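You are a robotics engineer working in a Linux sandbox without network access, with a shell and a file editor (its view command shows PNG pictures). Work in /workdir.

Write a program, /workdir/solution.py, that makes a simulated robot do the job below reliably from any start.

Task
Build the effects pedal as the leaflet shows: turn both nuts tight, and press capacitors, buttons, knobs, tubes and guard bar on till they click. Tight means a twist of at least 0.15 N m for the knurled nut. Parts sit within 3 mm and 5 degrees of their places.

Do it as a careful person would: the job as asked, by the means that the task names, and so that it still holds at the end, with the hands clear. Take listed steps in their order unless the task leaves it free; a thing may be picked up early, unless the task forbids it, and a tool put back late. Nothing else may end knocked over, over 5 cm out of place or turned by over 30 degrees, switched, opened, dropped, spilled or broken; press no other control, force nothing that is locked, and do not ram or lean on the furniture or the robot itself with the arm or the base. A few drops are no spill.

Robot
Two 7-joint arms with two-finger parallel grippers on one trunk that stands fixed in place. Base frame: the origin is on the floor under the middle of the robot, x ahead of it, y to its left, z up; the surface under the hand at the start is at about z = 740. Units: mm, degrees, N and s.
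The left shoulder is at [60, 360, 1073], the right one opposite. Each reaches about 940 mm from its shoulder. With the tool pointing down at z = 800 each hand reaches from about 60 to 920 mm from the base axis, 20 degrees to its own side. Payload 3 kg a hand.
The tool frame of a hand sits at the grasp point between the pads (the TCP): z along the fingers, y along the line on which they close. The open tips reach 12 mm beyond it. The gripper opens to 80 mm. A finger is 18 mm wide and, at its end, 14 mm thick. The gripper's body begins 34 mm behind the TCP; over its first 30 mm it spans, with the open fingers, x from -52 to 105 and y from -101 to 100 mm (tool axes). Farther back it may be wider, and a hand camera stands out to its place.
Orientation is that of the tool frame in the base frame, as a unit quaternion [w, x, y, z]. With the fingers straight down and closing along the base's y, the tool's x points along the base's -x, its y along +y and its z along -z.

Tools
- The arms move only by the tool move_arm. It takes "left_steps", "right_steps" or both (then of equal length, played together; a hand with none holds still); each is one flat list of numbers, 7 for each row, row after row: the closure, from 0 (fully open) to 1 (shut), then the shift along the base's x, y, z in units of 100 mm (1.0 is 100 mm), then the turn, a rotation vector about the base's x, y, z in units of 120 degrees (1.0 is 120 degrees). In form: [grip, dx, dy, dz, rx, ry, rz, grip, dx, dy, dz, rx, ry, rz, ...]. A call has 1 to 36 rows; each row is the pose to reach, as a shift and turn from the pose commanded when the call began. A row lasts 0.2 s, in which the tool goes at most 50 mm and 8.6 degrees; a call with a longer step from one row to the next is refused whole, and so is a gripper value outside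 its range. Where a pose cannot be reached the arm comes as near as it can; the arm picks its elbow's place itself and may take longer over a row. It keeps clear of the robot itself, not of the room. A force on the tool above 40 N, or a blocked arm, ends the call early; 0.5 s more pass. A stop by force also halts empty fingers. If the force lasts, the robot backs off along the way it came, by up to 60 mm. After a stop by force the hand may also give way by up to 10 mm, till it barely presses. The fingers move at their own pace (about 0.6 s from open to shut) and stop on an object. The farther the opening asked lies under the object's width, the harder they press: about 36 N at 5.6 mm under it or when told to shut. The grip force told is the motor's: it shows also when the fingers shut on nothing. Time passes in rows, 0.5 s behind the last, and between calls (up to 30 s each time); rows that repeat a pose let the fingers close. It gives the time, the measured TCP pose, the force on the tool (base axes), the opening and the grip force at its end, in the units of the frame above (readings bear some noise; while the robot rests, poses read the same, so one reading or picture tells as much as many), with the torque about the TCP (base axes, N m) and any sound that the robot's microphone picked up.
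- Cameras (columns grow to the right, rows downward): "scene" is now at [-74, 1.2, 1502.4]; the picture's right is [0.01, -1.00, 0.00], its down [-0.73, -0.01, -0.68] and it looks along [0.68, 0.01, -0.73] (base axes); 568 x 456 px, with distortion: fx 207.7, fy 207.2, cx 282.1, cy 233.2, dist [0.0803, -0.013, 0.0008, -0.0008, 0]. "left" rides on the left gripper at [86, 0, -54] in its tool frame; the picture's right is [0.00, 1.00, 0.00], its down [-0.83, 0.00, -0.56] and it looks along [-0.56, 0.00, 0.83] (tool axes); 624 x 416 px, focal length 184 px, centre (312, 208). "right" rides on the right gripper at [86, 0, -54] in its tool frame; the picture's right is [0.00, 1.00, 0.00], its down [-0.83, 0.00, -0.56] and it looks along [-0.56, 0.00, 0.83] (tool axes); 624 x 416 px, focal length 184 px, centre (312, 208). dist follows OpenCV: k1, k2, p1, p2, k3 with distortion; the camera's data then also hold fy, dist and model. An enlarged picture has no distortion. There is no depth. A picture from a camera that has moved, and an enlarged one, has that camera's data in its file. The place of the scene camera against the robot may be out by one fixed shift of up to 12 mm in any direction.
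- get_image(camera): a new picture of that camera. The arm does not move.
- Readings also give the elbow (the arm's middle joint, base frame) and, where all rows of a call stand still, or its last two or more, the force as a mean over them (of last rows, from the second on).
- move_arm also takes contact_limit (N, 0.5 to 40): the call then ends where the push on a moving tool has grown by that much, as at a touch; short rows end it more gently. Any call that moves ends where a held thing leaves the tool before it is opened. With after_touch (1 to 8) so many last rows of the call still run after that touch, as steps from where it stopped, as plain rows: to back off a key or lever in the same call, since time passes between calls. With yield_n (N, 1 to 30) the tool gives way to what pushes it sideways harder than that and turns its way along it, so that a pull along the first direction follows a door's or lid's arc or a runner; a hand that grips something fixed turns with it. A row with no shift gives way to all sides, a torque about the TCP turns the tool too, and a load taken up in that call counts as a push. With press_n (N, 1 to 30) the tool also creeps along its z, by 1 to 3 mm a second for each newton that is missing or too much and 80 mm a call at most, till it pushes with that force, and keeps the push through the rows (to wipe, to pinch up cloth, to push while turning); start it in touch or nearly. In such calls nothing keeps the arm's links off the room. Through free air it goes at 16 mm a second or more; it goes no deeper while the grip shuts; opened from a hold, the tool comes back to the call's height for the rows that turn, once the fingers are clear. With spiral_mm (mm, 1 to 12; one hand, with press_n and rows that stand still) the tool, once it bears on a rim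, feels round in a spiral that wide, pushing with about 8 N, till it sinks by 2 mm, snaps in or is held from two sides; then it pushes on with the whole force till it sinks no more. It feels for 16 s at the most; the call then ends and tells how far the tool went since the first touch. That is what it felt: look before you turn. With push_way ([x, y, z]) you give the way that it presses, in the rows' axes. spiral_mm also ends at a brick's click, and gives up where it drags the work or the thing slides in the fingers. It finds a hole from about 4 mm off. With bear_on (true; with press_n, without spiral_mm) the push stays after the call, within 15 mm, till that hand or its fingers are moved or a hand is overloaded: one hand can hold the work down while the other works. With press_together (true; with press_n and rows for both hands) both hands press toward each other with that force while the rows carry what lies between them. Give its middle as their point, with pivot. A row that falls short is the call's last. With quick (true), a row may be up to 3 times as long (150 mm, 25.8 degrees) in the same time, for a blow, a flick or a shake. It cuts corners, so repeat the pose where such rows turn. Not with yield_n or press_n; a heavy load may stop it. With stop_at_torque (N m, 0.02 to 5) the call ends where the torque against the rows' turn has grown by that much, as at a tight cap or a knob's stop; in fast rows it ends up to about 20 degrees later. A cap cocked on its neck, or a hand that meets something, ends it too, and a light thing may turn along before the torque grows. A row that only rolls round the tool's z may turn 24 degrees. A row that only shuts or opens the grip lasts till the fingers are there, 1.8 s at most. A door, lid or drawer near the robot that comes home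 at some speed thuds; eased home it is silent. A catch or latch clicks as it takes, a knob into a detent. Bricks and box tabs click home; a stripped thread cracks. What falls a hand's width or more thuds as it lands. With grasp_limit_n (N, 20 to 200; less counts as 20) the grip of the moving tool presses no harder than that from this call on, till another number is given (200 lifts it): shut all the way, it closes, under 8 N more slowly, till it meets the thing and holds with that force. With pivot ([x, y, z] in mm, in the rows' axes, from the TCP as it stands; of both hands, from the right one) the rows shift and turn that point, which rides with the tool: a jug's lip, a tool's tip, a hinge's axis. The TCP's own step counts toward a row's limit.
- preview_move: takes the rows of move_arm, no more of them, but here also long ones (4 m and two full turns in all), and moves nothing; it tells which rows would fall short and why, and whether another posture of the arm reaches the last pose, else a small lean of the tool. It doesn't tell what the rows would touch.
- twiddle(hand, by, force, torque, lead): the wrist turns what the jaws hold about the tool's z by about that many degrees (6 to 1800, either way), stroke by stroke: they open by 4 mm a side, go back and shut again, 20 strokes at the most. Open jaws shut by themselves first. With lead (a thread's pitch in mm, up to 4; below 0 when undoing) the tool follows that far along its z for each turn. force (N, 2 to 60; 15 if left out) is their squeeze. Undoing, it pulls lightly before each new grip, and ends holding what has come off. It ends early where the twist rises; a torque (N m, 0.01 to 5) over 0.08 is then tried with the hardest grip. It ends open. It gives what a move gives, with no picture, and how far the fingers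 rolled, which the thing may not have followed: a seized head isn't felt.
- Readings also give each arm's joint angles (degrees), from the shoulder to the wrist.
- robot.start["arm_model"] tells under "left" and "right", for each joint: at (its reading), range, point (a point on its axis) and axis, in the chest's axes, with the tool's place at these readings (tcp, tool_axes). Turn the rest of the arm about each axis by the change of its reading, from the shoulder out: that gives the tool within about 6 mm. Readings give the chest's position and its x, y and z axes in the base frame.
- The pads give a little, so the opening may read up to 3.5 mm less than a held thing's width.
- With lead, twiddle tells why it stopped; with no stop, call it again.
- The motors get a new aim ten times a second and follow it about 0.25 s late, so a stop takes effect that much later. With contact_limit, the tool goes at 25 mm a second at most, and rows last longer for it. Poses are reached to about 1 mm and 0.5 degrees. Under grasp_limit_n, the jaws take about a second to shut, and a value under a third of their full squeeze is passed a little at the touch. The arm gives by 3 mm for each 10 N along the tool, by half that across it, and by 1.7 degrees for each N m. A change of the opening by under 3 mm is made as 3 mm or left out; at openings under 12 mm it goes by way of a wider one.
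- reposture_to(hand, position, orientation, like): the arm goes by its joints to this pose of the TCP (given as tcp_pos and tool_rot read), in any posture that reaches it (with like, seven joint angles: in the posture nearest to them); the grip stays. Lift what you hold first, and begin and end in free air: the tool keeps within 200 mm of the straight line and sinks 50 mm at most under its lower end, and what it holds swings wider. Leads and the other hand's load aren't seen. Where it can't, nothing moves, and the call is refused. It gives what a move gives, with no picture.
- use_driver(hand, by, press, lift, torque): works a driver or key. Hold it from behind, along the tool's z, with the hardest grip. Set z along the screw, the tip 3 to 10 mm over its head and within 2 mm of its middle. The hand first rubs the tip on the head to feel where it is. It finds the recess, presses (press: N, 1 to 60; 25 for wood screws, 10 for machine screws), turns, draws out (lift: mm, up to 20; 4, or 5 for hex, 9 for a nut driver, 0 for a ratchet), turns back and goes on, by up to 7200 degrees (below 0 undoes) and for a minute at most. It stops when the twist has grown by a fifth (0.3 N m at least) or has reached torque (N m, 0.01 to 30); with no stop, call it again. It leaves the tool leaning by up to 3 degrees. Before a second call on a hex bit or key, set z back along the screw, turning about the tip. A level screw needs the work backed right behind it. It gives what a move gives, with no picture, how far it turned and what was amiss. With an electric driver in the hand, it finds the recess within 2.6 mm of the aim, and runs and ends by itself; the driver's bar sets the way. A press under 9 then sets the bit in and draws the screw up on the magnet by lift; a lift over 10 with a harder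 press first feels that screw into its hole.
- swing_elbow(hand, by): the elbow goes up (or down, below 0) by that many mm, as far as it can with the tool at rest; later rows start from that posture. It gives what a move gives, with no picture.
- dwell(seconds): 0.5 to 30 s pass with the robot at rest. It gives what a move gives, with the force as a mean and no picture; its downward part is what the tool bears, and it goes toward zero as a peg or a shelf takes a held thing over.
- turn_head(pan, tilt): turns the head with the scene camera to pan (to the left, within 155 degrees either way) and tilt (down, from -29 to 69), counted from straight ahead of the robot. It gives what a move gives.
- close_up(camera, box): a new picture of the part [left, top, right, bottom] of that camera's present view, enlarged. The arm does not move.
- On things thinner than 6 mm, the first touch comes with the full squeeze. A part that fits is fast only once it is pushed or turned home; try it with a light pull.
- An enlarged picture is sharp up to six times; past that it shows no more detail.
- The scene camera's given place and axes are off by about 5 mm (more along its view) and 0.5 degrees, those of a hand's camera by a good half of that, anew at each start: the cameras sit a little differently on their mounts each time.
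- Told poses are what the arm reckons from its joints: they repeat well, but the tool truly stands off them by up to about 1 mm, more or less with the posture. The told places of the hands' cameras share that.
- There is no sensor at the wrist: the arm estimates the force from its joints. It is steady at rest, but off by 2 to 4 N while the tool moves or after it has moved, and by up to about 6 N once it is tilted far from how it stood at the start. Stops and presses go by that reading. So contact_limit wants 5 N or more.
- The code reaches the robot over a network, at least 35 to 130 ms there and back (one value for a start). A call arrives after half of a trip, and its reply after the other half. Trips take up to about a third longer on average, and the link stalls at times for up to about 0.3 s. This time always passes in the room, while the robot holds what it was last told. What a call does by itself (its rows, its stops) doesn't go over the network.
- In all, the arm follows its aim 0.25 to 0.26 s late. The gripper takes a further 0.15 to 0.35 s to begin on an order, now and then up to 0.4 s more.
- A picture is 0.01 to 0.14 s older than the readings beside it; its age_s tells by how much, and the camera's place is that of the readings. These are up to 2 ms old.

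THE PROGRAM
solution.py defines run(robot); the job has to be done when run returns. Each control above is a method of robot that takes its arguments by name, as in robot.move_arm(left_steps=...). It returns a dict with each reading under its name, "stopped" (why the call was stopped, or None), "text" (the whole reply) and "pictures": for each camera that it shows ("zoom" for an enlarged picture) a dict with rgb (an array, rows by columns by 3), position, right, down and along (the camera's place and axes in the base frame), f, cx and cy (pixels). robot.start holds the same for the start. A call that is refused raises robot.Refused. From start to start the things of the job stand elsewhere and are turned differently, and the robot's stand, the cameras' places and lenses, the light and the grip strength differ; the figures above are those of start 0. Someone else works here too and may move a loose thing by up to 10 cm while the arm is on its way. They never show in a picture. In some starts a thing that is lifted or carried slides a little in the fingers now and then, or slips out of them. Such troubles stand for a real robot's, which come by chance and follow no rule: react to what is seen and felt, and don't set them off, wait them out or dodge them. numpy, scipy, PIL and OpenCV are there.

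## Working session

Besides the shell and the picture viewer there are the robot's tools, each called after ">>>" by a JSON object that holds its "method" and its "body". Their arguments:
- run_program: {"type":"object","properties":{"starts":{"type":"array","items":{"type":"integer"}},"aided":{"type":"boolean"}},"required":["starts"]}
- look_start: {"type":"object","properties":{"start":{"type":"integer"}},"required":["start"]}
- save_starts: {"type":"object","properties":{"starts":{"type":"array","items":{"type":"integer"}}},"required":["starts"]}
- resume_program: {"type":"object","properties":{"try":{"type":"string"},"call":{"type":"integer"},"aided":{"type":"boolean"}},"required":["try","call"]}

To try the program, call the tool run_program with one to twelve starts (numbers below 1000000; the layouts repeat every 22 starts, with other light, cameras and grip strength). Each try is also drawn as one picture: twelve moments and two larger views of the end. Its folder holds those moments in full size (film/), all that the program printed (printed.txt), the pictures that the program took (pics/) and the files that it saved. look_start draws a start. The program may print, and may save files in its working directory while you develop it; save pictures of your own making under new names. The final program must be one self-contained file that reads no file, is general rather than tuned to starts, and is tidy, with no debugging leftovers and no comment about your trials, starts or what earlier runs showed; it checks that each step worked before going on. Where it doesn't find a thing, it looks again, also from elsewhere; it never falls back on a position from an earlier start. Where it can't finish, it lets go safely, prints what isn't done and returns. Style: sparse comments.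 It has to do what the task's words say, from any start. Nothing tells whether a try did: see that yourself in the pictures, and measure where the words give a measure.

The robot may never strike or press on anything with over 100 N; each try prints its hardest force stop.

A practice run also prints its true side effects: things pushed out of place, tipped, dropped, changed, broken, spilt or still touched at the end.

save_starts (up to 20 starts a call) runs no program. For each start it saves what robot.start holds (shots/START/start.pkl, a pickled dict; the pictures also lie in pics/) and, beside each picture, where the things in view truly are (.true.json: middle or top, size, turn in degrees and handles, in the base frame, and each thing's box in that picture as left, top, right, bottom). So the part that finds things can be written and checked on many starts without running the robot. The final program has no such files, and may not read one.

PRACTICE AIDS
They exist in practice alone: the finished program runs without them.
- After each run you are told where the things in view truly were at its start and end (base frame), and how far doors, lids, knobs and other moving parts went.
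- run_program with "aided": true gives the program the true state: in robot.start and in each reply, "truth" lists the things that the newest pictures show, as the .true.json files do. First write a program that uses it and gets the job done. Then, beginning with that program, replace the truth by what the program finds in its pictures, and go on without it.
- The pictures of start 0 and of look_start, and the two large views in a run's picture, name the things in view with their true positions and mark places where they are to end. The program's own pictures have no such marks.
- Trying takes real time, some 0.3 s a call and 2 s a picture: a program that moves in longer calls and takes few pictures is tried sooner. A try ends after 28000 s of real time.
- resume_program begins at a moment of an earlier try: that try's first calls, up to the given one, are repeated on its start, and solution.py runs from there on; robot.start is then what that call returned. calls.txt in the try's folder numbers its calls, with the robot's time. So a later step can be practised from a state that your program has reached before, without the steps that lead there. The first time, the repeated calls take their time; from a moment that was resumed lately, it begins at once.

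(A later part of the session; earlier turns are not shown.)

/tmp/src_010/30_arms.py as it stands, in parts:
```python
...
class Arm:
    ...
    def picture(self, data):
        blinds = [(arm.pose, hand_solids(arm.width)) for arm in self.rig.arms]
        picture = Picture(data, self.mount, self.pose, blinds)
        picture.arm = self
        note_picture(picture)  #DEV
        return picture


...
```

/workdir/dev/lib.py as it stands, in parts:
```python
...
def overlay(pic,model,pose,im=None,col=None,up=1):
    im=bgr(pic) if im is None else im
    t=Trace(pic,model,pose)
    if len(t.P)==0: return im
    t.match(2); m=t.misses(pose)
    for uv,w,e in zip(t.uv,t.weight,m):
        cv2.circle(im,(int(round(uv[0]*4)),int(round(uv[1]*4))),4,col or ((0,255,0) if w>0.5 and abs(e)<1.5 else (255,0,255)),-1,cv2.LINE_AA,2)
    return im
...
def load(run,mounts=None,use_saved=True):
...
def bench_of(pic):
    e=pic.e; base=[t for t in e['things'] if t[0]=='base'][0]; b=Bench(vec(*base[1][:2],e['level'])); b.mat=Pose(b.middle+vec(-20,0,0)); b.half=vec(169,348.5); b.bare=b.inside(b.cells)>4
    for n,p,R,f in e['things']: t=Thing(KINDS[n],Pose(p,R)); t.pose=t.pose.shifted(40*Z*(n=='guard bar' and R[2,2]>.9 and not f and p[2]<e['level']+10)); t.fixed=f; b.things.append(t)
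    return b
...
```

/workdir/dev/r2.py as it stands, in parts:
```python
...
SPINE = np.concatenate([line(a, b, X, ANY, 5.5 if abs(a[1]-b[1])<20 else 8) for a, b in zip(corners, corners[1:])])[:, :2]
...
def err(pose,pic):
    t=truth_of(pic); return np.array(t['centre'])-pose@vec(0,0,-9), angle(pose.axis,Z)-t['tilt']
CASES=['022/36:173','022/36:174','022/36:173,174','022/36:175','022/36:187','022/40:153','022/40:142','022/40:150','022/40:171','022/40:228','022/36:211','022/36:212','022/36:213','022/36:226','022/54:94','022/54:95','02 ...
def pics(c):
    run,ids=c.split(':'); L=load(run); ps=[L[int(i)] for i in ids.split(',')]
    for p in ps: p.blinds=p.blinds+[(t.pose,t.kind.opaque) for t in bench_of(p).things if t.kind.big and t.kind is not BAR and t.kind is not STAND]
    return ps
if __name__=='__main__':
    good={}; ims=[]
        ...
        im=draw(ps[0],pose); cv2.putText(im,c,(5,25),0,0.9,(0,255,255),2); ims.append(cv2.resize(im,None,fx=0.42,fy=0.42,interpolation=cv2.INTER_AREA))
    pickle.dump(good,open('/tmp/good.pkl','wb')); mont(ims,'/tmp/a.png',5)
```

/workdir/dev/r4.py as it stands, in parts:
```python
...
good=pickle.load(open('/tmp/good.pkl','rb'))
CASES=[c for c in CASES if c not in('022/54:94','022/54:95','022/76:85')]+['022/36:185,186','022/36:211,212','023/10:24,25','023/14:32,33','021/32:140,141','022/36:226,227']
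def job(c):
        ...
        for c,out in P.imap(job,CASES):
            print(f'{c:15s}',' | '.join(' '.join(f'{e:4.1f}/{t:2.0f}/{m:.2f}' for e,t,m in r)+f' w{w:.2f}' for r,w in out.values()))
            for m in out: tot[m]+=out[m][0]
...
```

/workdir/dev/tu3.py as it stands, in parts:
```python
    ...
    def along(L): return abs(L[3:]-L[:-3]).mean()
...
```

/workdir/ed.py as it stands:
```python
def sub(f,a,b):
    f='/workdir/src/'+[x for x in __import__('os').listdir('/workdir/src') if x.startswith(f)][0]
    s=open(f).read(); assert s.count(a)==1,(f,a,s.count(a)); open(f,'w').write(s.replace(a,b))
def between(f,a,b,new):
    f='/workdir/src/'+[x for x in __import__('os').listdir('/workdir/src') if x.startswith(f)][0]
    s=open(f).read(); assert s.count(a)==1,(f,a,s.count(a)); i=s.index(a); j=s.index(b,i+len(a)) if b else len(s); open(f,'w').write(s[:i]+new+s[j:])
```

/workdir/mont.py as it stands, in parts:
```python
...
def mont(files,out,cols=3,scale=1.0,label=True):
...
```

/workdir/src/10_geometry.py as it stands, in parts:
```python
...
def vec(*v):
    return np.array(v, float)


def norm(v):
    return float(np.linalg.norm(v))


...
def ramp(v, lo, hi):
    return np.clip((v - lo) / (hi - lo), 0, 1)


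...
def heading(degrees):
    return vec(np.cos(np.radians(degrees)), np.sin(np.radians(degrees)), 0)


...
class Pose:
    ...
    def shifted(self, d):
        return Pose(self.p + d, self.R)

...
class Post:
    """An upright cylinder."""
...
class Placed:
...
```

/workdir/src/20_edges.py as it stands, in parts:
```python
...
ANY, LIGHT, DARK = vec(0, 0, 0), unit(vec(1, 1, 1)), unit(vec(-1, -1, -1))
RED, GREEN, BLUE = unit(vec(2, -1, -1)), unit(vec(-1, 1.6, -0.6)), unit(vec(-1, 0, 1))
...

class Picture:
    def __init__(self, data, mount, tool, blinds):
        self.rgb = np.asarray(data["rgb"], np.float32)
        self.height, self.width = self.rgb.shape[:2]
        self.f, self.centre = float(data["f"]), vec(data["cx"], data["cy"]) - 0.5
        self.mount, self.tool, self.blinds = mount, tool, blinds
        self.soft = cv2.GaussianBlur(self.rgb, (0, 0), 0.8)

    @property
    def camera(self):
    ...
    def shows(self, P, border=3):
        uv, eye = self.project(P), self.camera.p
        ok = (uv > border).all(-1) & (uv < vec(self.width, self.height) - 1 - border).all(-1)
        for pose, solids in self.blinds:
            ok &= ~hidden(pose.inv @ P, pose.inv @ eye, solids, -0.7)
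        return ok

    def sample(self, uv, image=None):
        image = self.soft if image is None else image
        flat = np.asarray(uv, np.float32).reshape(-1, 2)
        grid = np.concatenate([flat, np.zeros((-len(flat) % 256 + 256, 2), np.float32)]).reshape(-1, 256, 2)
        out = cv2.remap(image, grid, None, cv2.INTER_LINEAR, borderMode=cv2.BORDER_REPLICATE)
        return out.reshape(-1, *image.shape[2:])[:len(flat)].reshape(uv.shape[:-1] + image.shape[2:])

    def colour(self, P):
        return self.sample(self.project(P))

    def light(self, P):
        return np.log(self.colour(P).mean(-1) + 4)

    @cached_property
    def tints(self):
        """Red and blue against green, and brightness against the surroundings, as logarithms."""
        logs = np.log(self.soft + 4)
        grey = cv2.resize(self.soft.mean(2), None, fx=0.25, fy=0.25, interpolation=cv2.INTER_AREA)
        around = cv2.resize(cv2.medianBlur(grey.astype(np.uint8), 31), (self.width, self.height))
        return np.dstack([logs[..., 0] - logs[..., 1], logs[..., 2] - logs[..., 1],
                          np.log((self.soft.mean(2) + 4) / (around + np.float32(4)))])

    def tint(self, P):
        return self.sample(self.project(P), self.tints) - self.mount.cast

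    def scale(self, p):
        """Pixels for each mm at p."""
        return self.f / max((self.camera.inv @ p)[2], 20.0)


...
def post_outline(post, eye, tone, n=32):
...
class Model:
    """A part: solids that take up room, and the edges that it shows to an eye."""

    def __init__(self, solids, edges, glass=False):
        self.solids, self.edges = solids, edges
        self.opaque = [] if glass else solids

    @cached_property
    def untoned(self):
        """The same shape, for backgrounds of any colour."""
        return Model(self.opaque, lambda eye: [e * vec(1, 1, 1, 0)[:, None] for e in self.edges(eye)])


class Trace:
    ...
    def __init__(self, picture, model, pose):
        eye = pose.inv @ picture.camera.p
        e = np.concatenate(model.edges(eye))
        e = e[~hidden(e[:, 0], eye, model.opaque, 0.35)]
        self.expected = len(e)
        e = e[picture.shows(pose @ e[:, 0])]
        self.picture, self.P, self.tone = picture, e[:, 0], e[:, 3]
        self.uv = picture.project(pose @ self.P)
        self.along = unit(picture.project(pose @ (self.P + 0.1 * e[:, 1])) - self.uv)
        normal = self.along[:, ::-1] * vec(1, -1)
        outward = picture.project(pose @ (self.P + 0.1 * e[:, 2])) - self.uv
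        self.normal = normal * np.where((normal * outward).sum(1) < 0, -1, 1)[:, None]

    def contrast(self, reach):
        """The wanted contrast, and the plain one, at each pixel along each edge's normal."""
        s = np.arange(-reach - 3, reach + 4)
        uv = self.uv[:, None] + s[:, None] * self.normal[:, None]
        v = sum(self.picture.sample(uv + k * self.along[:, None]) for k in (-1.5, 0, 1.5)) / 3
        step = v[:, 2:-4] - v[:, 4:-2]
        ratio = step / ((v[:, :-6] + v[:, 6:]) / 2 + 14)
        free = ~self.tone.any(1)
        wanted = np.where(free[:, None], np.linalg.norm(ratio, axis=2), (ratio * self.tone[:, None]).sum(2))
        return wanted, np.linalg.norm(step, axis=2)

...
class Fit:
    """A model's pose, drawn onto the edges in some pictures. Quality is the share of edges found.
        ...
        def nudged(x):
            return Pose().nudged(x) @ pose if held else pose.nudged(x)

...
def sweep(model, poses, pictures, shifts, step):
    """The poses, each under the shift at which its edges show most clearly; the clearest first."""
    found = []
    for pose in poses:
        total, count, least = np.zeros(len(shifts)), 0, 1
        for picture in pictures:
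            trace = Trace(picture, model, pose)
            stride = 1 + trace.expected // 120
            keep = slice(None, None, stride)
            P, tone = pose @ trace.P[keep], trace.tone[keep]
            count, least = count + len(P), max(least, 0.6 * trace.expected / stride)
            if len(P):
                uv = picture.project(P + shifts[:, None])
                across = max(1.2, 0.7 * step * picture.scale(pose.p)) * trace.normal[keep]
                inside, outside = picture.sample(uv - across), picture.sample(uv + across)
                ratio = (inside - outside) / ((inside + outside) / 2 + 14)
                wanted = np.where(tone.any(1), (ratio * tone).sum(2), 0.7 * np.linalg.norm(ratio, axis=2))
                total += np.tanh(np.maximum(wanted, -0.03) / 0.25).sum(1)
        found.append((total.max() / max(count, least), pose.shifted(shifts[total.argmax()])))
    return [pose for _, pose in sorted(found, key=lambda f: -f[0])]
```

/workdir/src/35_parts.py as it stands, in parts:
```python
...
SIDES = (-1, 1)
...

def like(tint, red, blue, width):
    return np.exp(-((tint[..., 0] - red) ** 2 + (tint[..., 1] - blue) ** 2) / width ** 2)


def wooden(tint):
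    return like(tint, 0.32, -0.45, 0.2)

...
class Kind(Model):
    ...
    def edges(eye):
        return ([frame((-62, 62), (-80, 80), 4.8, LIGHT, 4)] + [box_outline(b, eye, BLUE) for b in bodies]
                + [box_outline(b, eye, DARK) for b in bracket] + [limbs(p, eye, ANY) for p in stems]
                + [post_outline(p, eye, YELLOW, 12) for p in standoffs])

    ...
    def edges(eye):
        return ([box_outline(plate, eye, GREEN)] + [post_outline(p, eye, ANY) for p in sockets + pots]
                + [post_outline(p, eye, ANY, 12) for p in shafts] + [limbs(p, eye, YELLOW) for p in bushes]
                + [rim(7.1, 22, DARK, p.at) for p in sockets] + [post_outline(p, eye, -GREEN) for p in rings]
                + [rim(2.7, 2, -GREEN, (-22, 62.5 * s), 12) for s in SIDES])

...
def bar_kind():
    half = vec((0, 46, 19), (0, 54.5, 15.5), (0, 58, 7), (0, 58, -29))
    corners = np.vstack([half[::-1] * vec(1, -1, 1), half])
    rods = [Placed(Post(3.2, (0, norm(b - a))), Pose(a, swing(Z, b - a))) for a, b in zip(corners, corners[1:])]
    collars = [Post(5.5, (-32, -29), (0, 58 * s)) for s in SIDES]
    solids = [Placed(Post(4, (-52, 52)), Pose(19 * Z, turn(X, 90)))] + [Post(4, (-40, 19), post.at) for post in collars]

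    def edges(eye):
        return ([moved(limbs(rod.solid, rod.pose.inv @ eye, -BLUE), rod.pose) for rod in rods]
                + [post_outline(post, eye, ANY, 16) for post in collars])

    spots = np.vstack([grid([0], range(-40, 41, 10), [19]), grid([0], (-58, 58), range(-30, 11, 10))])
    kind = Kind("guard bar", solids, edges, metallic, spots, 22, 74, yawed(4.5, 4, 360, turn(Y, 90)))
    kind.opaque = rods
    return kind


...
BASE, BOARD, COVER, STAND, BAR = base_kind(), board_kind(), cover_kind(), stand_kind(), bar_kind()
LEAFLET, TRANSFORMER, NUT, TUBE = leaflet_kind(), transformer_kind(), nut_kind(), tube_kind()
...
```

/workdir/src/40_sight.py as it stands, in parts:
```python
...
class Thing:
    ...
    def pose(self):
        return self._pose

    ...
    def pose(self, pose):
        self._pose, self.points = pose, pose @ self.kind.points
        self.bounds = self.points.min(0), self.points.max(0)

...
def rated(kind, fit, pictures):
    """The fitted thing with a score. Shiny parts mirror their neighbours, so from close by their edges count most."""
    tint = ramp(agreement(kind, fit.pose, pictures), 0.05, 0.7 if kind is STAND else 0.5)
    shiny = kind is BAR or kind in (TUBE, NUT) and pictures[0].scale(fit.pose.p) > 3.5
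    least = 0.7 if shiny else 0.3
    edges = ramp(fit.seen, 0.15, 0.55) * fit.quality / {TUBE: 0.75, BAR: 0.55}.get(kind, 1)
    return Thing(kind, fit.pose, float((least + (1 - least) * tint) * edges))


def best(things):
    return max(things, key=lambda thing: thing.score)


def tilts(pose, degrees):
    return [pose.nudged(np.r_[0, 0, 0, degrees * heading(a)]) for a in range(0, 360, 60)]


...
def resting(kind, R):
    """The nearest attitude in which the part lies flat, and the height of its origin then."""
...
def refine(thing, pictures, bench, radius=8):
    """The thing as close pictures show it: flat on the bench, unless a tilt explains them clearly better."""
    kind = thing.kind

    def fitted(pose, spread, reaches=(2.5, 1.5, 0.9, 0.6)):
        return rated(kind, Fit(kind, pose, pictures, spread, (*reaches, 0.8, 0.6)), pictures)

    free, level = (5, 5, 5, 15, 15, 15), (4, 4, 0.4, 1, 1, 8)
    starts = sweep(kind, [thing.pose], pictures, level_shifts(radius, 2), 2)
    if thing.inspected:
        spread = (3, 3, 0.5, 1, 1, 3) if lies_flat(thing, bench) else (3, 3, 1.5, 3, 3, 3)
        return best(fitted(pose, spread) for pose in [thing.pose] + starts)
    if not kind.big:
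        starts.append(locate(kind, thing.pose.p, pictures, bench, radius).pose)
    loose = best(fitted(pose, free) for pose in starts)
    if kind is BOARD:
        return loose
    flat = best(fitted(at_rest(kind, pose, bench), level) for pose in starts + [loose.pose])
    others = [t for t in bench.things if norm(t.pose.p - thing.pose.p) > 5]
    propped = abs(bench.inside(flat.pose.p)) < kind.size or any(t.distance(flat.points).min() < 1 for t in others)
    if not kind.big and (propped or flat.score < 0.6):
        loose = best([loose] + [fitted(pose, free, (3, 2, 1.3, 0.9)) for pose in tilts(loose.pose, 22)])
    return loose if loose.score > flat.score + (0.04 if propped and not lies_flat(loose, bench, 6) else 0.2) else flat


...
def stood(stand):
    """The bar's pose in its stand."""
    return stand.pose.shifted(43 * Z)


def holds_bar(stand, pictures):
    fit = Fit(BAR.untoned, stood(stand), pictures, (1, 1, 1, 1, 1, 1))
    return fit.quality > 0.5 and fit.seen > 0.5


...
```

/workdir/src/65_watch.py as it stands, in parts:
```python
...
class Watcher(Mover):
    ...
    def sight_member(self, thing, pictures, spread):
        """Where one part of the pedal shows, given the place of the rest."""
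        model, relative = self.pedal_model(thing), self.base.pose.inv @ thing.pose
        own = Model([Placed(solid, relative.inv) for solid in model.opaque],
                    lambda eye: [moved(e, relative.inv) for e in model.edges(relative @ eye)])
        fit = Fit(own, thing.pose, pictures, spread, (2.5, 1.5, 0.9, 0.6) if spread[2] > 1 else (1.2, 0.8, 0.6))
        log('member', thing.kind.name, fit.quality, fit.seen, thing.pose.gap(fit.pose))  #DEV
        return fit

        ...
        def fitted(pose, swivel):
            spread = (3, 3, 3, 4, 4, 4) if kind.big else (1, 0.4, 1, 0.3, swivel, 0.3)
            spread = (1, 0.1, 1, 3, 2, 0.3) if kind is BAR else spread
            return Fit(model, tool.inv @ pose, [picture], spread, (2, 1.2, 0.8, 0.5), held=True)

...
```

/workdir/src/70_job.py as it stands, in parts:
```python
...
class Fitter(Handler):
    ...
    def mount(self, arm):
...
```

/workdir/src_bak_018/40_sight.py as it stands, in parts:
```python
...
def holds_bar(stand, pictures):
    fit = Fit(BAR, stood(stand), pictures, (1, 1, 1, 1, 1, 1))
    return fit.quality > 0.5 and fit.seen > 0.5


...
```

View /tmp/a.png

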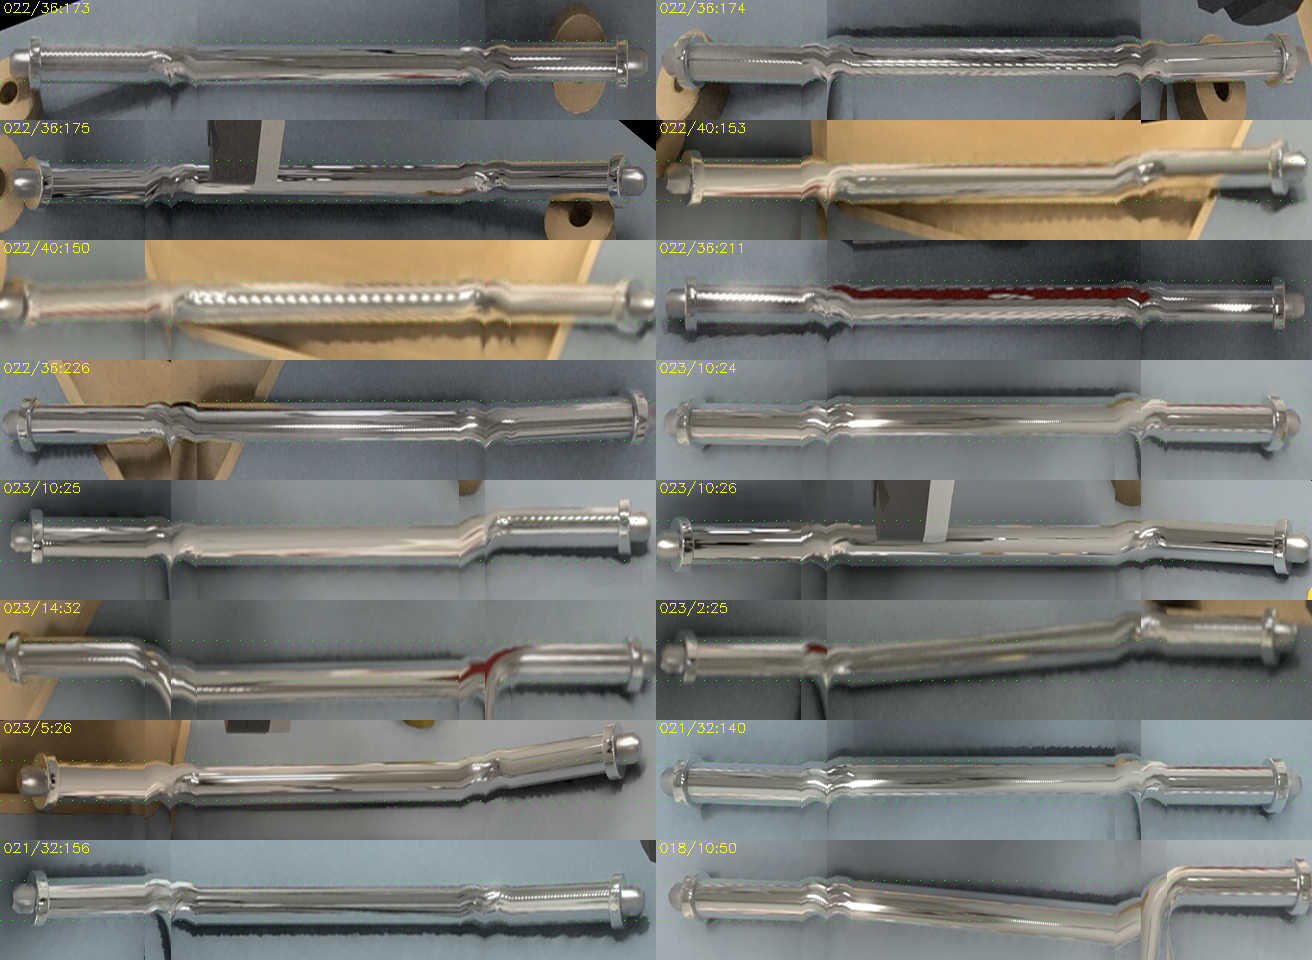

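```bash
cd /workdir/dev && cat > r6.py <<'E'
from r2 import *
good=pickle.load(open('/tmp/good.pkl','rb'))
ims=[]
for c in ['022/36:173','022/36:174','022/36:175','022/40:153','022/40:150','022/36:211','022/36:226','022/76:165','023/10:24','023/10:26','023/14:32','023/2:25','023/5:26','021/32:140','021/32:156','019/21:55']:
    p=pics(c)[0]; pose=Pose(*good[c]); t=p.tints-p.mount.cast
    C=pose@SPINE[:,0]; ok=p.shows(C); v=p.tint(C[ok]); 
    print(c,np.median(v,0),np.percentile(v,20,axis=0),np.percentile(v,80,axis=0))
    g=like(t,0.14,-0.12,0.12)
    im=cv2.cvtColor((255*g).astype(np.uint8),cv2.COLOR_GRAY2BGR)
    cv2.putText(im,c,(3,22),0,0.9,(0,255,255),2); ims.append(cv2.resize(im,None,fx=0.52,fy=0.52,interpolation=cv2.INTER_AREA))
mont(ims,'/tmp/a.png',4)
E
python r6.py
```

```text
022/36:173 [ 0.12 -0.13 -0.11] [ 0.11 -0.15 -0.3 ] [ 0.13 -0.11  0.12]
022/36:174 [ 0.12 -0.12 -0.06] [ 0.1  -0.13 -0.29] [ 0.14 -0.1   0.28]
022/36:175 [ 0.12 -0.13  0.22] [ 0.11 -0.14 -0.15] [ 0.14 -0.11  0.41]
022/40:153 [ 0.12 -0.14 -0.09] [ 0.11 -0.16 -0.27] [ 0.14 -0.11  0.65]
022/40:150 [ 0.11 -0.12  0.19] [ 0.08 -0.14  0.07] [ 0.14 -0.03  0.41]
022/36:211 [ 0.15 -0.13  0.27] [ 0.12 -0.17  0.03] [ 0.23 -0.11  0.54]
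022/36:226 [ 0.13 -0.14 -0.09] [ 0.11 -0.15 -0.3 ] [ 0.14 -0.1   0.22]
022/76:165 [ 0.14 -0.13  0.1 ] [ 0.13 -0.16 -0.27] [ 0.15 -0.12  0.33]
023/10:24 [ 0.12 -0.13 -0.2 ] [ 0.1  -0.15 -0.43] [ 0.13 -0.11  0.24]
023/10:26 [ 0.1  -0.12  0.16] [ 0.09 -0.14 -0.55] [ 0.11 -0.11  0.41]
023/14:32 [ 0.1  -0.03 -0.16] [ 0.01 -0.09 -0.61] [0.13 0.01 0.22]
023/2:25 [ 0.08 -0.11 -0.19] [-0.02 -0.16 -1.13] [ 0.12 -0.01  0.1 ]
023/5:26 [ 0.1  -0.08  0.02] [ 0.01 -0.14 -0.37] [ 0.12 -0.02  0.87]
021/32:140 [ 0.14 -0.14 -0.2 ] [ 0.14 -0.16 -0.35] [ 0.15 -0.12  0.26]
021/32:156 [ 0.14 -0.13 -0.33] [ 0.13 -0.14 -0.49] [ 0.15 -0.11  0.02]
019/21:55 [ 0.11 -0.13  0.01] [ 0.1  -0.17 -0.12] [ 0.12 -0.08  0.29]
```

View /tmp/a.png

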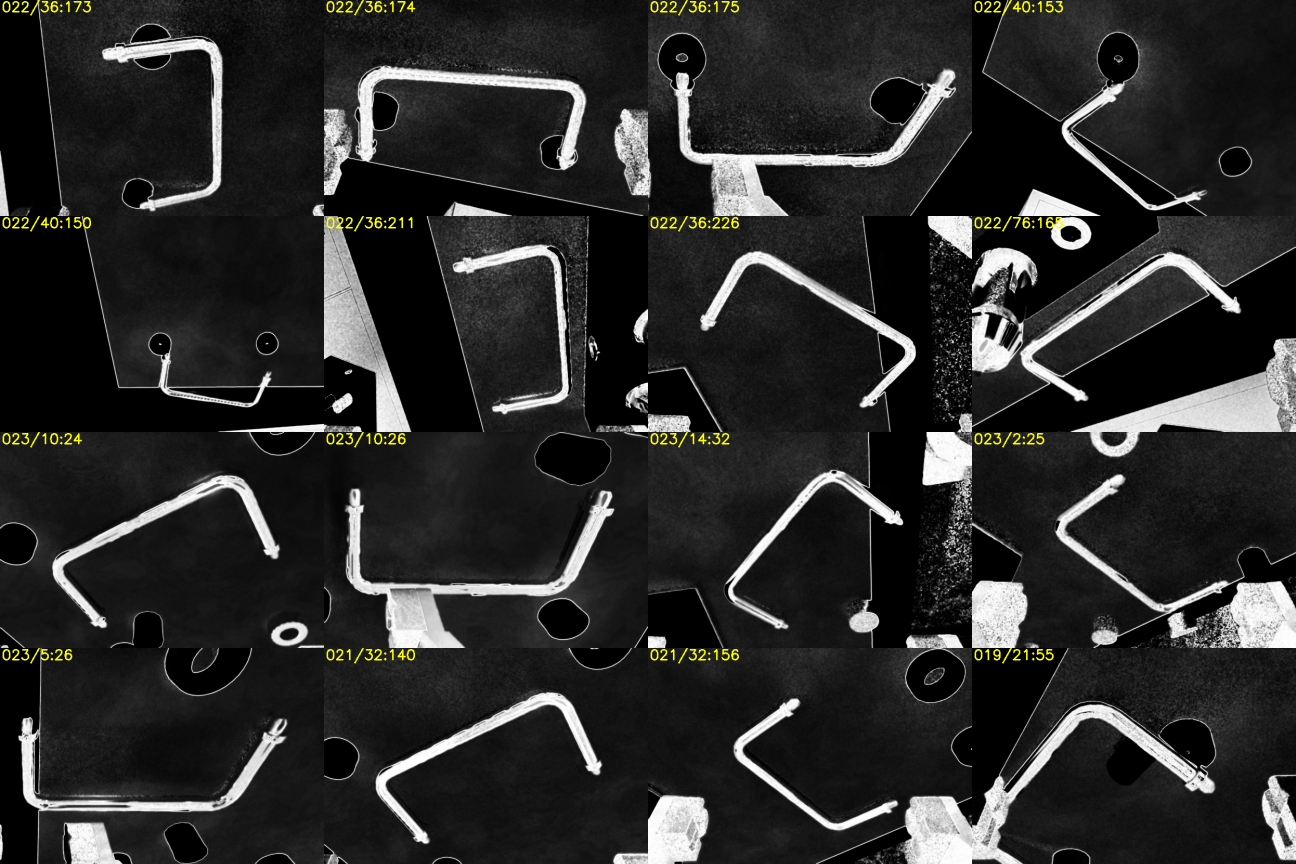

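```bash
cd /workdir && rm -rf src_bak_023 && cp -r src src_bak_023 && cat > /tmp/e.py <<'E'
from ed import *
sub('20','''    def scale(self, p):''','''    @cached_property
    def greyness(self):
        """An image that is bright where this one is a neutral grey, in the light as in the shade."""
        grey = like(self.tints - self.mount.cast, 0.13, -0.125, 0.12).astype(np.float32)
        return np.dstack([200 + 100 * cv2.medianBlur(grey, 5)] * 3)

    def scale(self, p):''')
sub('35','''def like(tint, red, blue, width):
    return np.exp(-((tint[..., 0] - red) ** 2 + (tint[..., 1] - blue) ** 2) / width ** 2)


''','')
sub('20','''class Picture:
''','''def like(tint, red, blue, width):
    return np.exp(-((tint[..., 0] - red) ** 2 + (tint[..., 1] - blue) ** 2) / width ** 2)


class Picture:
''')
sub('20','''    """A part: solids that take up room, and the edges that it shows to an eye."""

    def __init__(self, solids, edges, glass=False):
        self.solids, self.edges = solids, edges
''','''    """A part: solids that take up room, and the edges that it shows to an eye. Those of chrome show in its greyness."""

    def __init__(self, solids, edges, glass=False, chrome=False):
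        self.solids, self.edges, self.chrome = solids, edges, chrome
''')
sub('20','''        return Model(self.opaque, lambda eye: [e * vec(1, 1, 1, 0)[:, None] for e in self.edges(eye)])''',
'''        return self if self.chrome else Model(self.opaque, lambda eye: [e * vec(1, 1, 1, 0)[:, None] for e in self.edges(eye)])''')
sub('20','''        self.picture, self.P, self.tone = picture, e[:, 0], e[:, 3]
''','''        self.picture, self.P, self.tone = picture, e[:, 0], e[:, 3]
        self.image = picture.greyness if model.chrome else picture.soft
''')
sub('20','''self.picture.sample(uv + k * self.along[:, None])''','''self.picture.sample(uv + k * self.along[:, None], self.image)''')
sub('20','''picture.sample(uv - across), picture.sample(uv + across)''','''picture.sample(uv - across, trace.image), picture.sample(uv + across, trace.image)''')
sub('35','''rod.pose.inv @ eye, -BLUE), rod.pose)''','''rod.pose.inv @ eye, LIGHT), rod.pose)''')
sub('35','''[post_outline(post, eye, ANY, 16) for post in collars]''','''[post_outline(post, eye, LIGHT, 16) for post in collars + tips]''')
sub('35','''    collars = [Post(5.5, (-32, -29), (0, 58 * s)) for s in SIDES]
''','''    collars, tips = ([Post(r, z, (0, 58 * s)) for s in SIDES] for r, z in ((5.3, (-32, -29)), (2.6, (-39, -32))))
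''')
sub('35','''    kind.opaque = rods
''','''    kind.opaque, kind.chrome = rods + collars + tips, True
''')
sub('65','''for e in model.edges(relative @ eye)])''','''for e in model.edges(relative @ eye)], chrome=thing.kind.chrome)''')
E
PYTHONPATH=/workdir python /tmp/e.py && cd dev && cat > r7.py <<'E'
from r2 import *
good=pickle.load(open('/tmp/good.pkl','rb'))
CASES=[c for c in CASES if c not in('022/54:94','022/54:95','022/76:85')]+['022/36:185,186','022/36:211,212','023/10:24,25','023/14:32,33','021/32:140,141','022/36:226,227']
def job(c):
    ps=pics(c); g=Pose(*good.get(c) or good.get(c.split(',')[0]) or good['022/36:173']); out={}
    for mode,(spread,reaches) in enumerate([((7,7,4,6,6,5),(12,8,5,3,2,1.2,1)),((10,10,10,15,15,15),(12,8,5,3,2,1.2,1))]):
        rng=np.random.default_rng(5); r=[]
        for k in range(3):
            R,h=resting(BAR,g.R); st=Pose((*g.p[:2],ps[0].e['level']+4.5),R).nudged(np.r_[8*heading(rng.uniform(0,360)),0,0,rng.normal()*4])
            f=Fit(BAR,st,ps,spread,reaches); e,t=err(f.pose,ps[0]); r.append((norm(e),abs(t),f.quality))
        ok=f
        st=g.nudged(np.r_[-45*g.axis,0,0,50]); f=Fit(BAR,st,ps,spread,reaches)
        out[mode]=(r,f.quality)
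    im=overlay(ps[0],BAR,ok.pose,ps[0].greyness.__sub__(200).__mul__(1.6).astype(np.uint8)); cv2.putText(im,c,(3,22),0,0.9,(0,255,255),2)
    return c,out,cv2.resize(im,None,fx=0.69,fy=0.69,interpolation=cv2.INTER_AREA)
if __name__=='__main__':
    from multiprocessing import Pool
    tot={m:[] for m in range(2)}; ims=[]
    with Pool(2) as P:
        for c,out,im in P.imap(job,CASES):
            print(f'{c:15s}',' | '.join(' '.join(f'{e:4.1f}/{t:2.0f}/{m:.2f}' for e,t,m in r)+f' w{w:.2f}' for r,w in out.values())); ims.append(im)
            for m in out: tot[m]+=out[m][0]
    for m,v in tot.items(): v=np.array(v); print(m,np.median(v,0),np.percentile(v,90,axis=0),(v[:,0]>4).sum())
    mont([ims[k] for k in (0,1,3,5,10,14,17,19,21)],'/tmp/a.png',3)
E
export OMP_NUM_THREADS=1; time python r7.py
```

```text
022/36:173       8.6/ 2/0.56  9.5/ 2/0.60  3.2/ 1/0.62 w0.09 | 18.5/ 2/0.60  9.8/ 3/0.61  2.8/ 1/0.62 w0.43
022/36:174       1.9/ 1/0.66  1.9/ 1/0.67  1.9/ 1/0.66 w0.05 |  1.9/ 1/0.66  1.9/ 1/0.66  1.9/ 1/0.66 w0.03
022/36:173,174   2.0/ 1/0.62  2.0/ 1/0.62  2.0/ 1/0.62 w0.01 |  2.0/ 1/0.62  2.0/ 1/0.62  2.0/ 1/0.62 w0.14
022/36:175       1.6/ 1/0.55  1.5/ 1/0.55  4.7/14/0.36 w0.06 |  1.6/ 1/0.55  1.6/ 1/0.55  9.2/30/0.35 w0.06
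022/36:187       1.2/ 1/0.55  1.1/ 1/0.55  1.2/ 1/0.55 w0.09 |  1.2/ 1/0.55  1.2/ 1/0.55  1.2/ 1/0.55 w0.10
022/40:153       4.2/ 4/0.52  3.5/ 1/0.56  7.1/ 3/0.57 w0.09 |  8.9/ 4/0.57  5.4/ 1/0.56 11.0/ 3/0.56 w0.09
022/40:142       2.0/ 2/0.69  2.1/ 2/0.69  4.6/ 3/0.70 w0.26 |  2.0/ 3/0.69  2.1/ 2/0.69  2.0/ 3/0.68 w0.26
022/40:150       2.4/ 2/0.68  2.3/ 2/0.68  2.1/ 2/0.68 w0.25 |  4.7/ 7/0.65  2.7/ 2/0.69  2.4/ 2/0.69 w0.29
022/40:171       6.0/ 4/0.54  1.6/ 0/0.59  6.7/ 4/0.54 w0.11 | 10.4/ 6/0.53  1.6/ 0/0.59 10.5/ 4/0.54 w0.13
022/40:228       6.6/ 3/0.56  3.3/ 0/0.57  7.2/ 4/0.56 w0.09 |  8.7/ 2/0.55  4.1/ 1/0.57  7.8/ 4/0.56 w0.10
022/36:211       2.7/ 4/0.48  2.8/ 3/0.48  2.8/ 4/0.48 w0.05 |  7.3/ 2/0.47  3.0/ 4/0.48  2.9/ 4/0.48 w0.09
022/36:212       1.9/ 1/0.72  1.9/ 1/0.72  1.9/ 1/0.72 w0.09 |  1.9/ 1/0.72  1.9/ 1/0.72  1.9/ 1/0.72 w0.12
022/36:213       3.5/ 2/0.53  3.5/ 2/0.53  3.4/ 2/0.53 w0.04 |  3.5/ 2/0.53  3.5/ 2/0.53  3.5/ 2/0.53 w0.05
022/36:226       1.0/ 2/0.68  1.0/ 2/0.68  1.0/ 2/0.68 w0.17 |  1.0/ 2/0.68  1.0/ 2/0.68  1.0/ 2/0.68 w0.10
022/76:165       3.3/ 4/0.72  4.3/ 4/0.72  4.0/ 4/0.73 w0.10 |  4.1/ 4/0.73  4.5/ 4/0.73  4.5/ 4/0.73 w0.10
023/10:24        0.8/ 2/0.67  0.9/ 2/0.67  0.9/ 2/0.67 w0.05 |  0.9/ 2/0.67  0.9/ 2/0.67  0.9/ 2/0.67 w0.08
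023/10:25        1.4/ 1/0.73  1.5/ 1/0.73  1.4/ 1/0.73 w0.16 |  1.6/ 1/0.74  1.5/ 1/0.73  1.6/ 1/0.73 w0.12
023/10:26        6.6/ 4/0.38  1.6/ 1/0.47  1.6/ 1/0.47 w0.00 |  9.6/ 5/0.40  1.6/ 1/0.47  1.6/ 1/0.47 w0.02
023/14:32        2.4/ 0/0.70  2.5/ 0/0.70  2.5/ 0/0.70 w0.08 |  2.7/ 0/0.70  2.7/ 0/0.70  3.3/ 0/0.70 w0.10
023/14:34        8.0/ 6/0.49  3.2/ 3/0.45  7.9/ 6/0.49 w0.46 |  8.0/ 6/0.48  3.3/ 3/0.45  8.1/ 6/0.48 w0.20
023/2:25         1.8/ 0/0.57  1.5/ 0/0.56  1.7/ 0/0.57 w0.05 |  1.8/ 0/0.57  1.7/ 0/0.57  1.8/ 0/0.57 w0.05
023/5:26         4.0/ 4/0.53  1.6/ 1/0.56  4.1/ 4/0.53 w0.08 |  4.1/ 4/0.53  1.6/ 1/0.56  4.2/ 4/0.53 w0.07
019/21:55       11.5/ 2/0.64 27.3/ 1/0.45 17.2/ 2/0.71 w0.01 | 14.4/ 1/0.67 28.1/ 1/0.45 17.6/ 2/0.72 w0.32
018/10:50        1.0/ 2/0.68  1.0/ 2/0.69  1.0/ 2/0.69 w0.06 |  1.0/ 2/0.69  1.0/ 2/0.69  1.0/ 2/0.69 w0.05
021/32:140       1.5/ 2/0.73  1.6/ 2/0.73  1.5/ 2/0.73 w0.37 |  1.6/ 2/0.73  1.6/ 2/0.73  1.6/ 2/0.73 w0.16
021/32:156       3.2/ 0/0.54  3.4/ 1/0.54  3.3/ 1/0.54 w0.04 |  3.4/ 0/0.54  5.0/ 0/0.54  3.4/ 0/0.54 w0.07
022/36:185,186   2.0/ 1/0.62  2.0/ 1/0.62  2.0/ 1/0.62 w0.02 |  2.0/ 1/0.62  2.0/ 1/0.62  2.0/ 1/0.62 w0.14
022/36:211,212   1.3/ 4/0.55  1.3/ 4/0.55  1.3/ 4/0.55 w0.12 |  1.3/ 4/0.55  1.3/ 4/0.55  1.3/ 4/0.55 w0.12
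023/10:24,25     1.6/ 2/0.69  1.6/ 2/0.69  1.6/ 2/0.69 w0.04 |  1.6/ 2/0.69  1.6/ 2/0.69  1.6/ 2/0.69 w0.05
023/14:32,33     2.4/ 0/0.56  2.4/ 0/0.57  2.3/ 0/0.56 w0.07 |  2.4/ 0/0.56  2.4/ 0/0.57  2.4/ 0/0.56 w0.07
021/32:140,141   1.9/ 1/0.68  1.9/ 1/0.68  1.9/ 1/0.68 w0.13 |  1.9/ 1/0.68  1.9/ 1/0.68  1.9/ 1/0.68 w0.07
022/36:226,227   1.7/ 2/0.63  1.7/ 2/0.63  1.7/ 2/0.63 w0.13 |  1.7/ 2/0.63  1.7/ 2/0.63  1.7/ 2/0.63 w0.13
0 [2.02 1.55 0.62] [6.65 4.07 0.72] 19
1 [2.03 1.56 0.62] [9.09 4.09 0.72] 25
real	0m12.766s
user	0m23.319s
sys	0m0.571s
```

View /tmp/a.png

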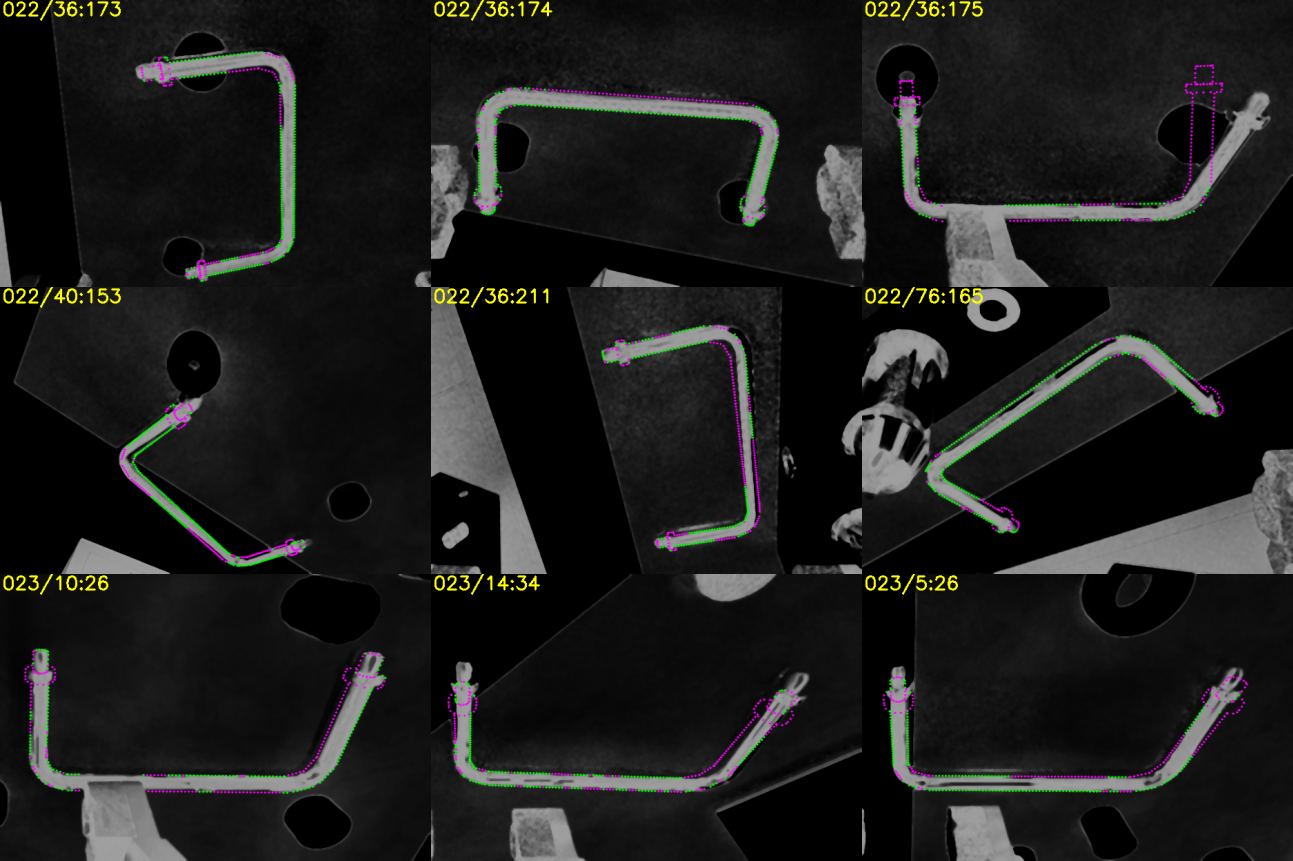

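```bash
cd /workdir && cat > /tmp/e.py <<'E'
from ed import *
sub('35','Placed(Post(3.2, (0, norm(b - a)))','Placed(Post(2.8, (0, norm(b - a)))')
sub('35','((5.3, (-32, -29)), (2.6, (-39, -32)))','((5, (-32, -29)), (2.5, (-39, -32)))')
sub('40','''    edges = ramp(fit.seen, 0.15, 0.55) * fit.quality / {TUBE: 0.75, BAR: 0.55}.get(kind, 1)
''','''    edges = ramp(fit.seen, 0.15, 0.55) * {TUBE: fit.quality / 0.75, BAR: 2.2 * fit.quality - 0.55}.get(kind, fit.quality)
''')
sub('40','''    loose = best(fitted(pose, free) for pose in starts)
''','''    loose = best(fitted(pose, free) for pose in starts)
    if kind is BAR:
        loose = best([loose] + [fitted(pose, free, (12, 8, 5, 3, 2, 1.2)) for pose in starts + tilts(starts[0], 10)])
''')
sub('40','''Fit(BAR.untoned, stood(stand)''','''Fit(BAR, stood(stand)''')
E
PYTHONPATH=/workdir python /tmp/e.py && cd dev && cat > r8.py <<'E'
from r2 import *
good=pickle.load(open('/tmp/good.pkl','rb'))
CASES=[c for c in CASES if c not in('022/54:94','022/54:95','022/76:85')]+['022/36:185,186','022/36:211,212','023/10:24,25','023/14:32,33','021/32:140,141','022/36:226,227','022/40:150,153']
def job(c):
    ps=pics(c); g=Pose(*good.get(c) or good.get(c.split(',')[0]) or good['022/36:173']); b=bench_of(ps[0]); b.things=[t for t in b.things if t.kind is not BAR]
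    rng=np.random.default_rng(5); r=[]; t0=time.time()
    for k in range(3):
        R,h=resting(BAR,g.R); st=Pose((*g.p[:2],ps[0].e['level']+4.5),R).nudged(np.r_[8*heading(rng.uniform(0,360)),0,0,rng.normal()*4])
        f=refine(Thing(BAR,st),ps,b,10); e,t=err(f.pose,ps[0]); r.append((norm(e),abs(t),f.score))
    dt=(time.time()-t0)/3
    w=[]
    for d in (30*g.R[:,1],-30*g.axis):
        st=Thing(BAR,g.shifted(d)); st.inspected=True; w.append(refine(st,ps,b,6).score)
    return c,r,w,dt
if __name__=='__main__':
    from multiprocessing import Pool
    with Pool(2) as P:
        for c,r,w,dt in P.imap(job,CASES):
            print(f'{c:15s}',' '.join(f'{e:4.1f}/{t:2.0f}/{m:.2f}' for e,t,m in r),np.round(w,2),f'{dt:.1f}s')
E
export OMP_NUM_THREADS=1; time python r8.py
```

```text
022/36:173       3.5/ 1/0.81  3.5/ 1/0.81  3.5/ 1/0.81 [ 0.1  -0.12] 0.7s
022/36:174       2.2/ 2/0.93  2.2/ 2/0.93  2.2/ 2/0.93 [ 0.23 -0.21] 0.7s
022/36:173,174   2.3/ 1/0.84  2.3/ 1/0.84  2.3/ 1/0.84 [ 0.16 -0.21] 1.5s
022/36:175       2.0/ 1/0.58  2.1/ 1/0.58  2.1/ 1/0.58 [ 0.1  -0.14] 0.7s
022/36:187       0.8/ 1/0.58  0.7/ 1/0.58  0.8/ 1/0.58 [ 0.11 -0.13] 0.8s
022/40:153       1.8/ 1/0.65  1.8/ 1/0.65  3.4/ 2/0.67 [ 0.11 -0.13] 0.7s
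022/40:142       8.9/ 3/1.00  9.2/ 3/1.00  9.2/ 3/0.99 [ 0.07 -0.06] 0.7s
022/40:150       8.2/ 4/1.04  8.2/ 4/1.05  8.2/ 4/1.04 [ 0.1  -0.01] 0.7s
022/40:171       1.9/ 1/0.66  2.3/ 3/0.70  1.9/ 0/0.66 [ 0.14 -0.12] 0.7s
022/40:228       2.3/ 2/0.63  3.4/ 2/0.68  3.5/ 2/0.68 [ 0.19 -0.11] 0.8s
022/36:211       0.8/ 2/0.50  0.8/ 2/0.50  1.0/ 2/0.46 [-0.05 -0.11] 0.7s
022/36:212       3.2/ 2/0.79  3.2/ 2/0.80  3.2/ 2/0.79 [-0.11 -0.19] 0.7s
022/36:213       1.9/ 2/0.37  1.9/ 2/0.37  1.9/ 2/0.37 [-0.05 -0.23] 0.7s
022/36:226       1.0/ 1/0.96  1.0/ 1/0.96  1.0/ 1/0.96 [-0.09 -0.14] 0.7s
022/76:165       1.1/ 1/0.38  1.1/ 1/0.38  1.1/ 1/0.38 [-0.11  0.04] 0.7s
023/10:24        1.4/ 2/0.83  1.4/ 2/0.83  1.4/ 2/0.83 [-0.03 -0.13] 0.7s
023/10:25        2.0/ 1/0.57  2.5/ 1/0.57  2.4/ 1/0.57 [-0.03 -0.25] 0.7s
023/10:26        1.1/ 2/0.60  1.8/ 0/0.60  1.8/ 0/0.60 [ 0.04 -0.12] 0.7s
023/14:32        1.8/ 2/1.05  1.8/ 2/1.06  1.8/ 2/1.05 [ 0.05 -0.13] 0.6s
023/14:34        0.9/ 2/0.67  0.9/ 2/0.67  0.9/ 2/0.68 [ 0.14 -0.17] 0.7s
023/2:25         1.0/ 1/0.89  1.0/ 1/0.89  1.0/ 1/0.89 [ 0.13 -0.24] 0.7s
023/5:26         1.3/ 2/0.65  1.2/ 2/0.65  1.2/ 2/0.65 [ 0.04 -0.29] 0.7s
019/21:55       13.5/ 1/0.41  2.0/ 0/0.86  6.2/ 0/0.76 [-0.08 -0.27] 0.7s
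018/10:50        1.5/ 2/0.91  1.5/ 2/0.91  1.5/ 2/0.91 [-0.08 -0.16] 0.8s
021/32:140       1.1/ 2/0.81  1.1/ 2/0.81  1.1/ 2/0.81 [-0.01 -0.14] 0.7s
021/32:156       1.6/ 1/1.06  1.6/ 1/1.06  1.6/ 1/1.06 [ 0.11 -0.12] 0.7s
022/36:185,186   2.4/ 1/0.78  2.4/ 1/0.78  2.4/ 1/0.78 [ 0.1  -0.18] 1.4s
022/36:211,212   1.9/ 2/0.53  1.8/ 1/0.43  1.8/ 1/0.43 [-0.12 -0.16] 1.4s
023/10:24,25     1.5/ 2/0.72  1.5/ 2/0.72  1.5/ 2/0.72 [-0.05 -0.14] 1.4s
023/14:32,33     1.9/ 2/0.84  1.9/ 2/0.84  1.9/ 2/0.84 [ 0.07 -0.16] 1.4s
021/32:140,141   1.6/ 1/0.75  1.6/ 1/0.75  1.6/ 1/0.75 [-0.07 -0.16] 1.4s
022/36:226,227   1.7/ 2/0.90  1.7/ 2/0.90  1.7/ 2/0.90 [-0.04 -0.19] 1.4s
022/40:150,153   4.9/ 2/0.82  4.8/ 2/0.82  5.0/ 2/0.82 [ 0.14 -0.09] 1.4s
real	0m51.334s
user	1m37.272s
sys	0m0.526s
```

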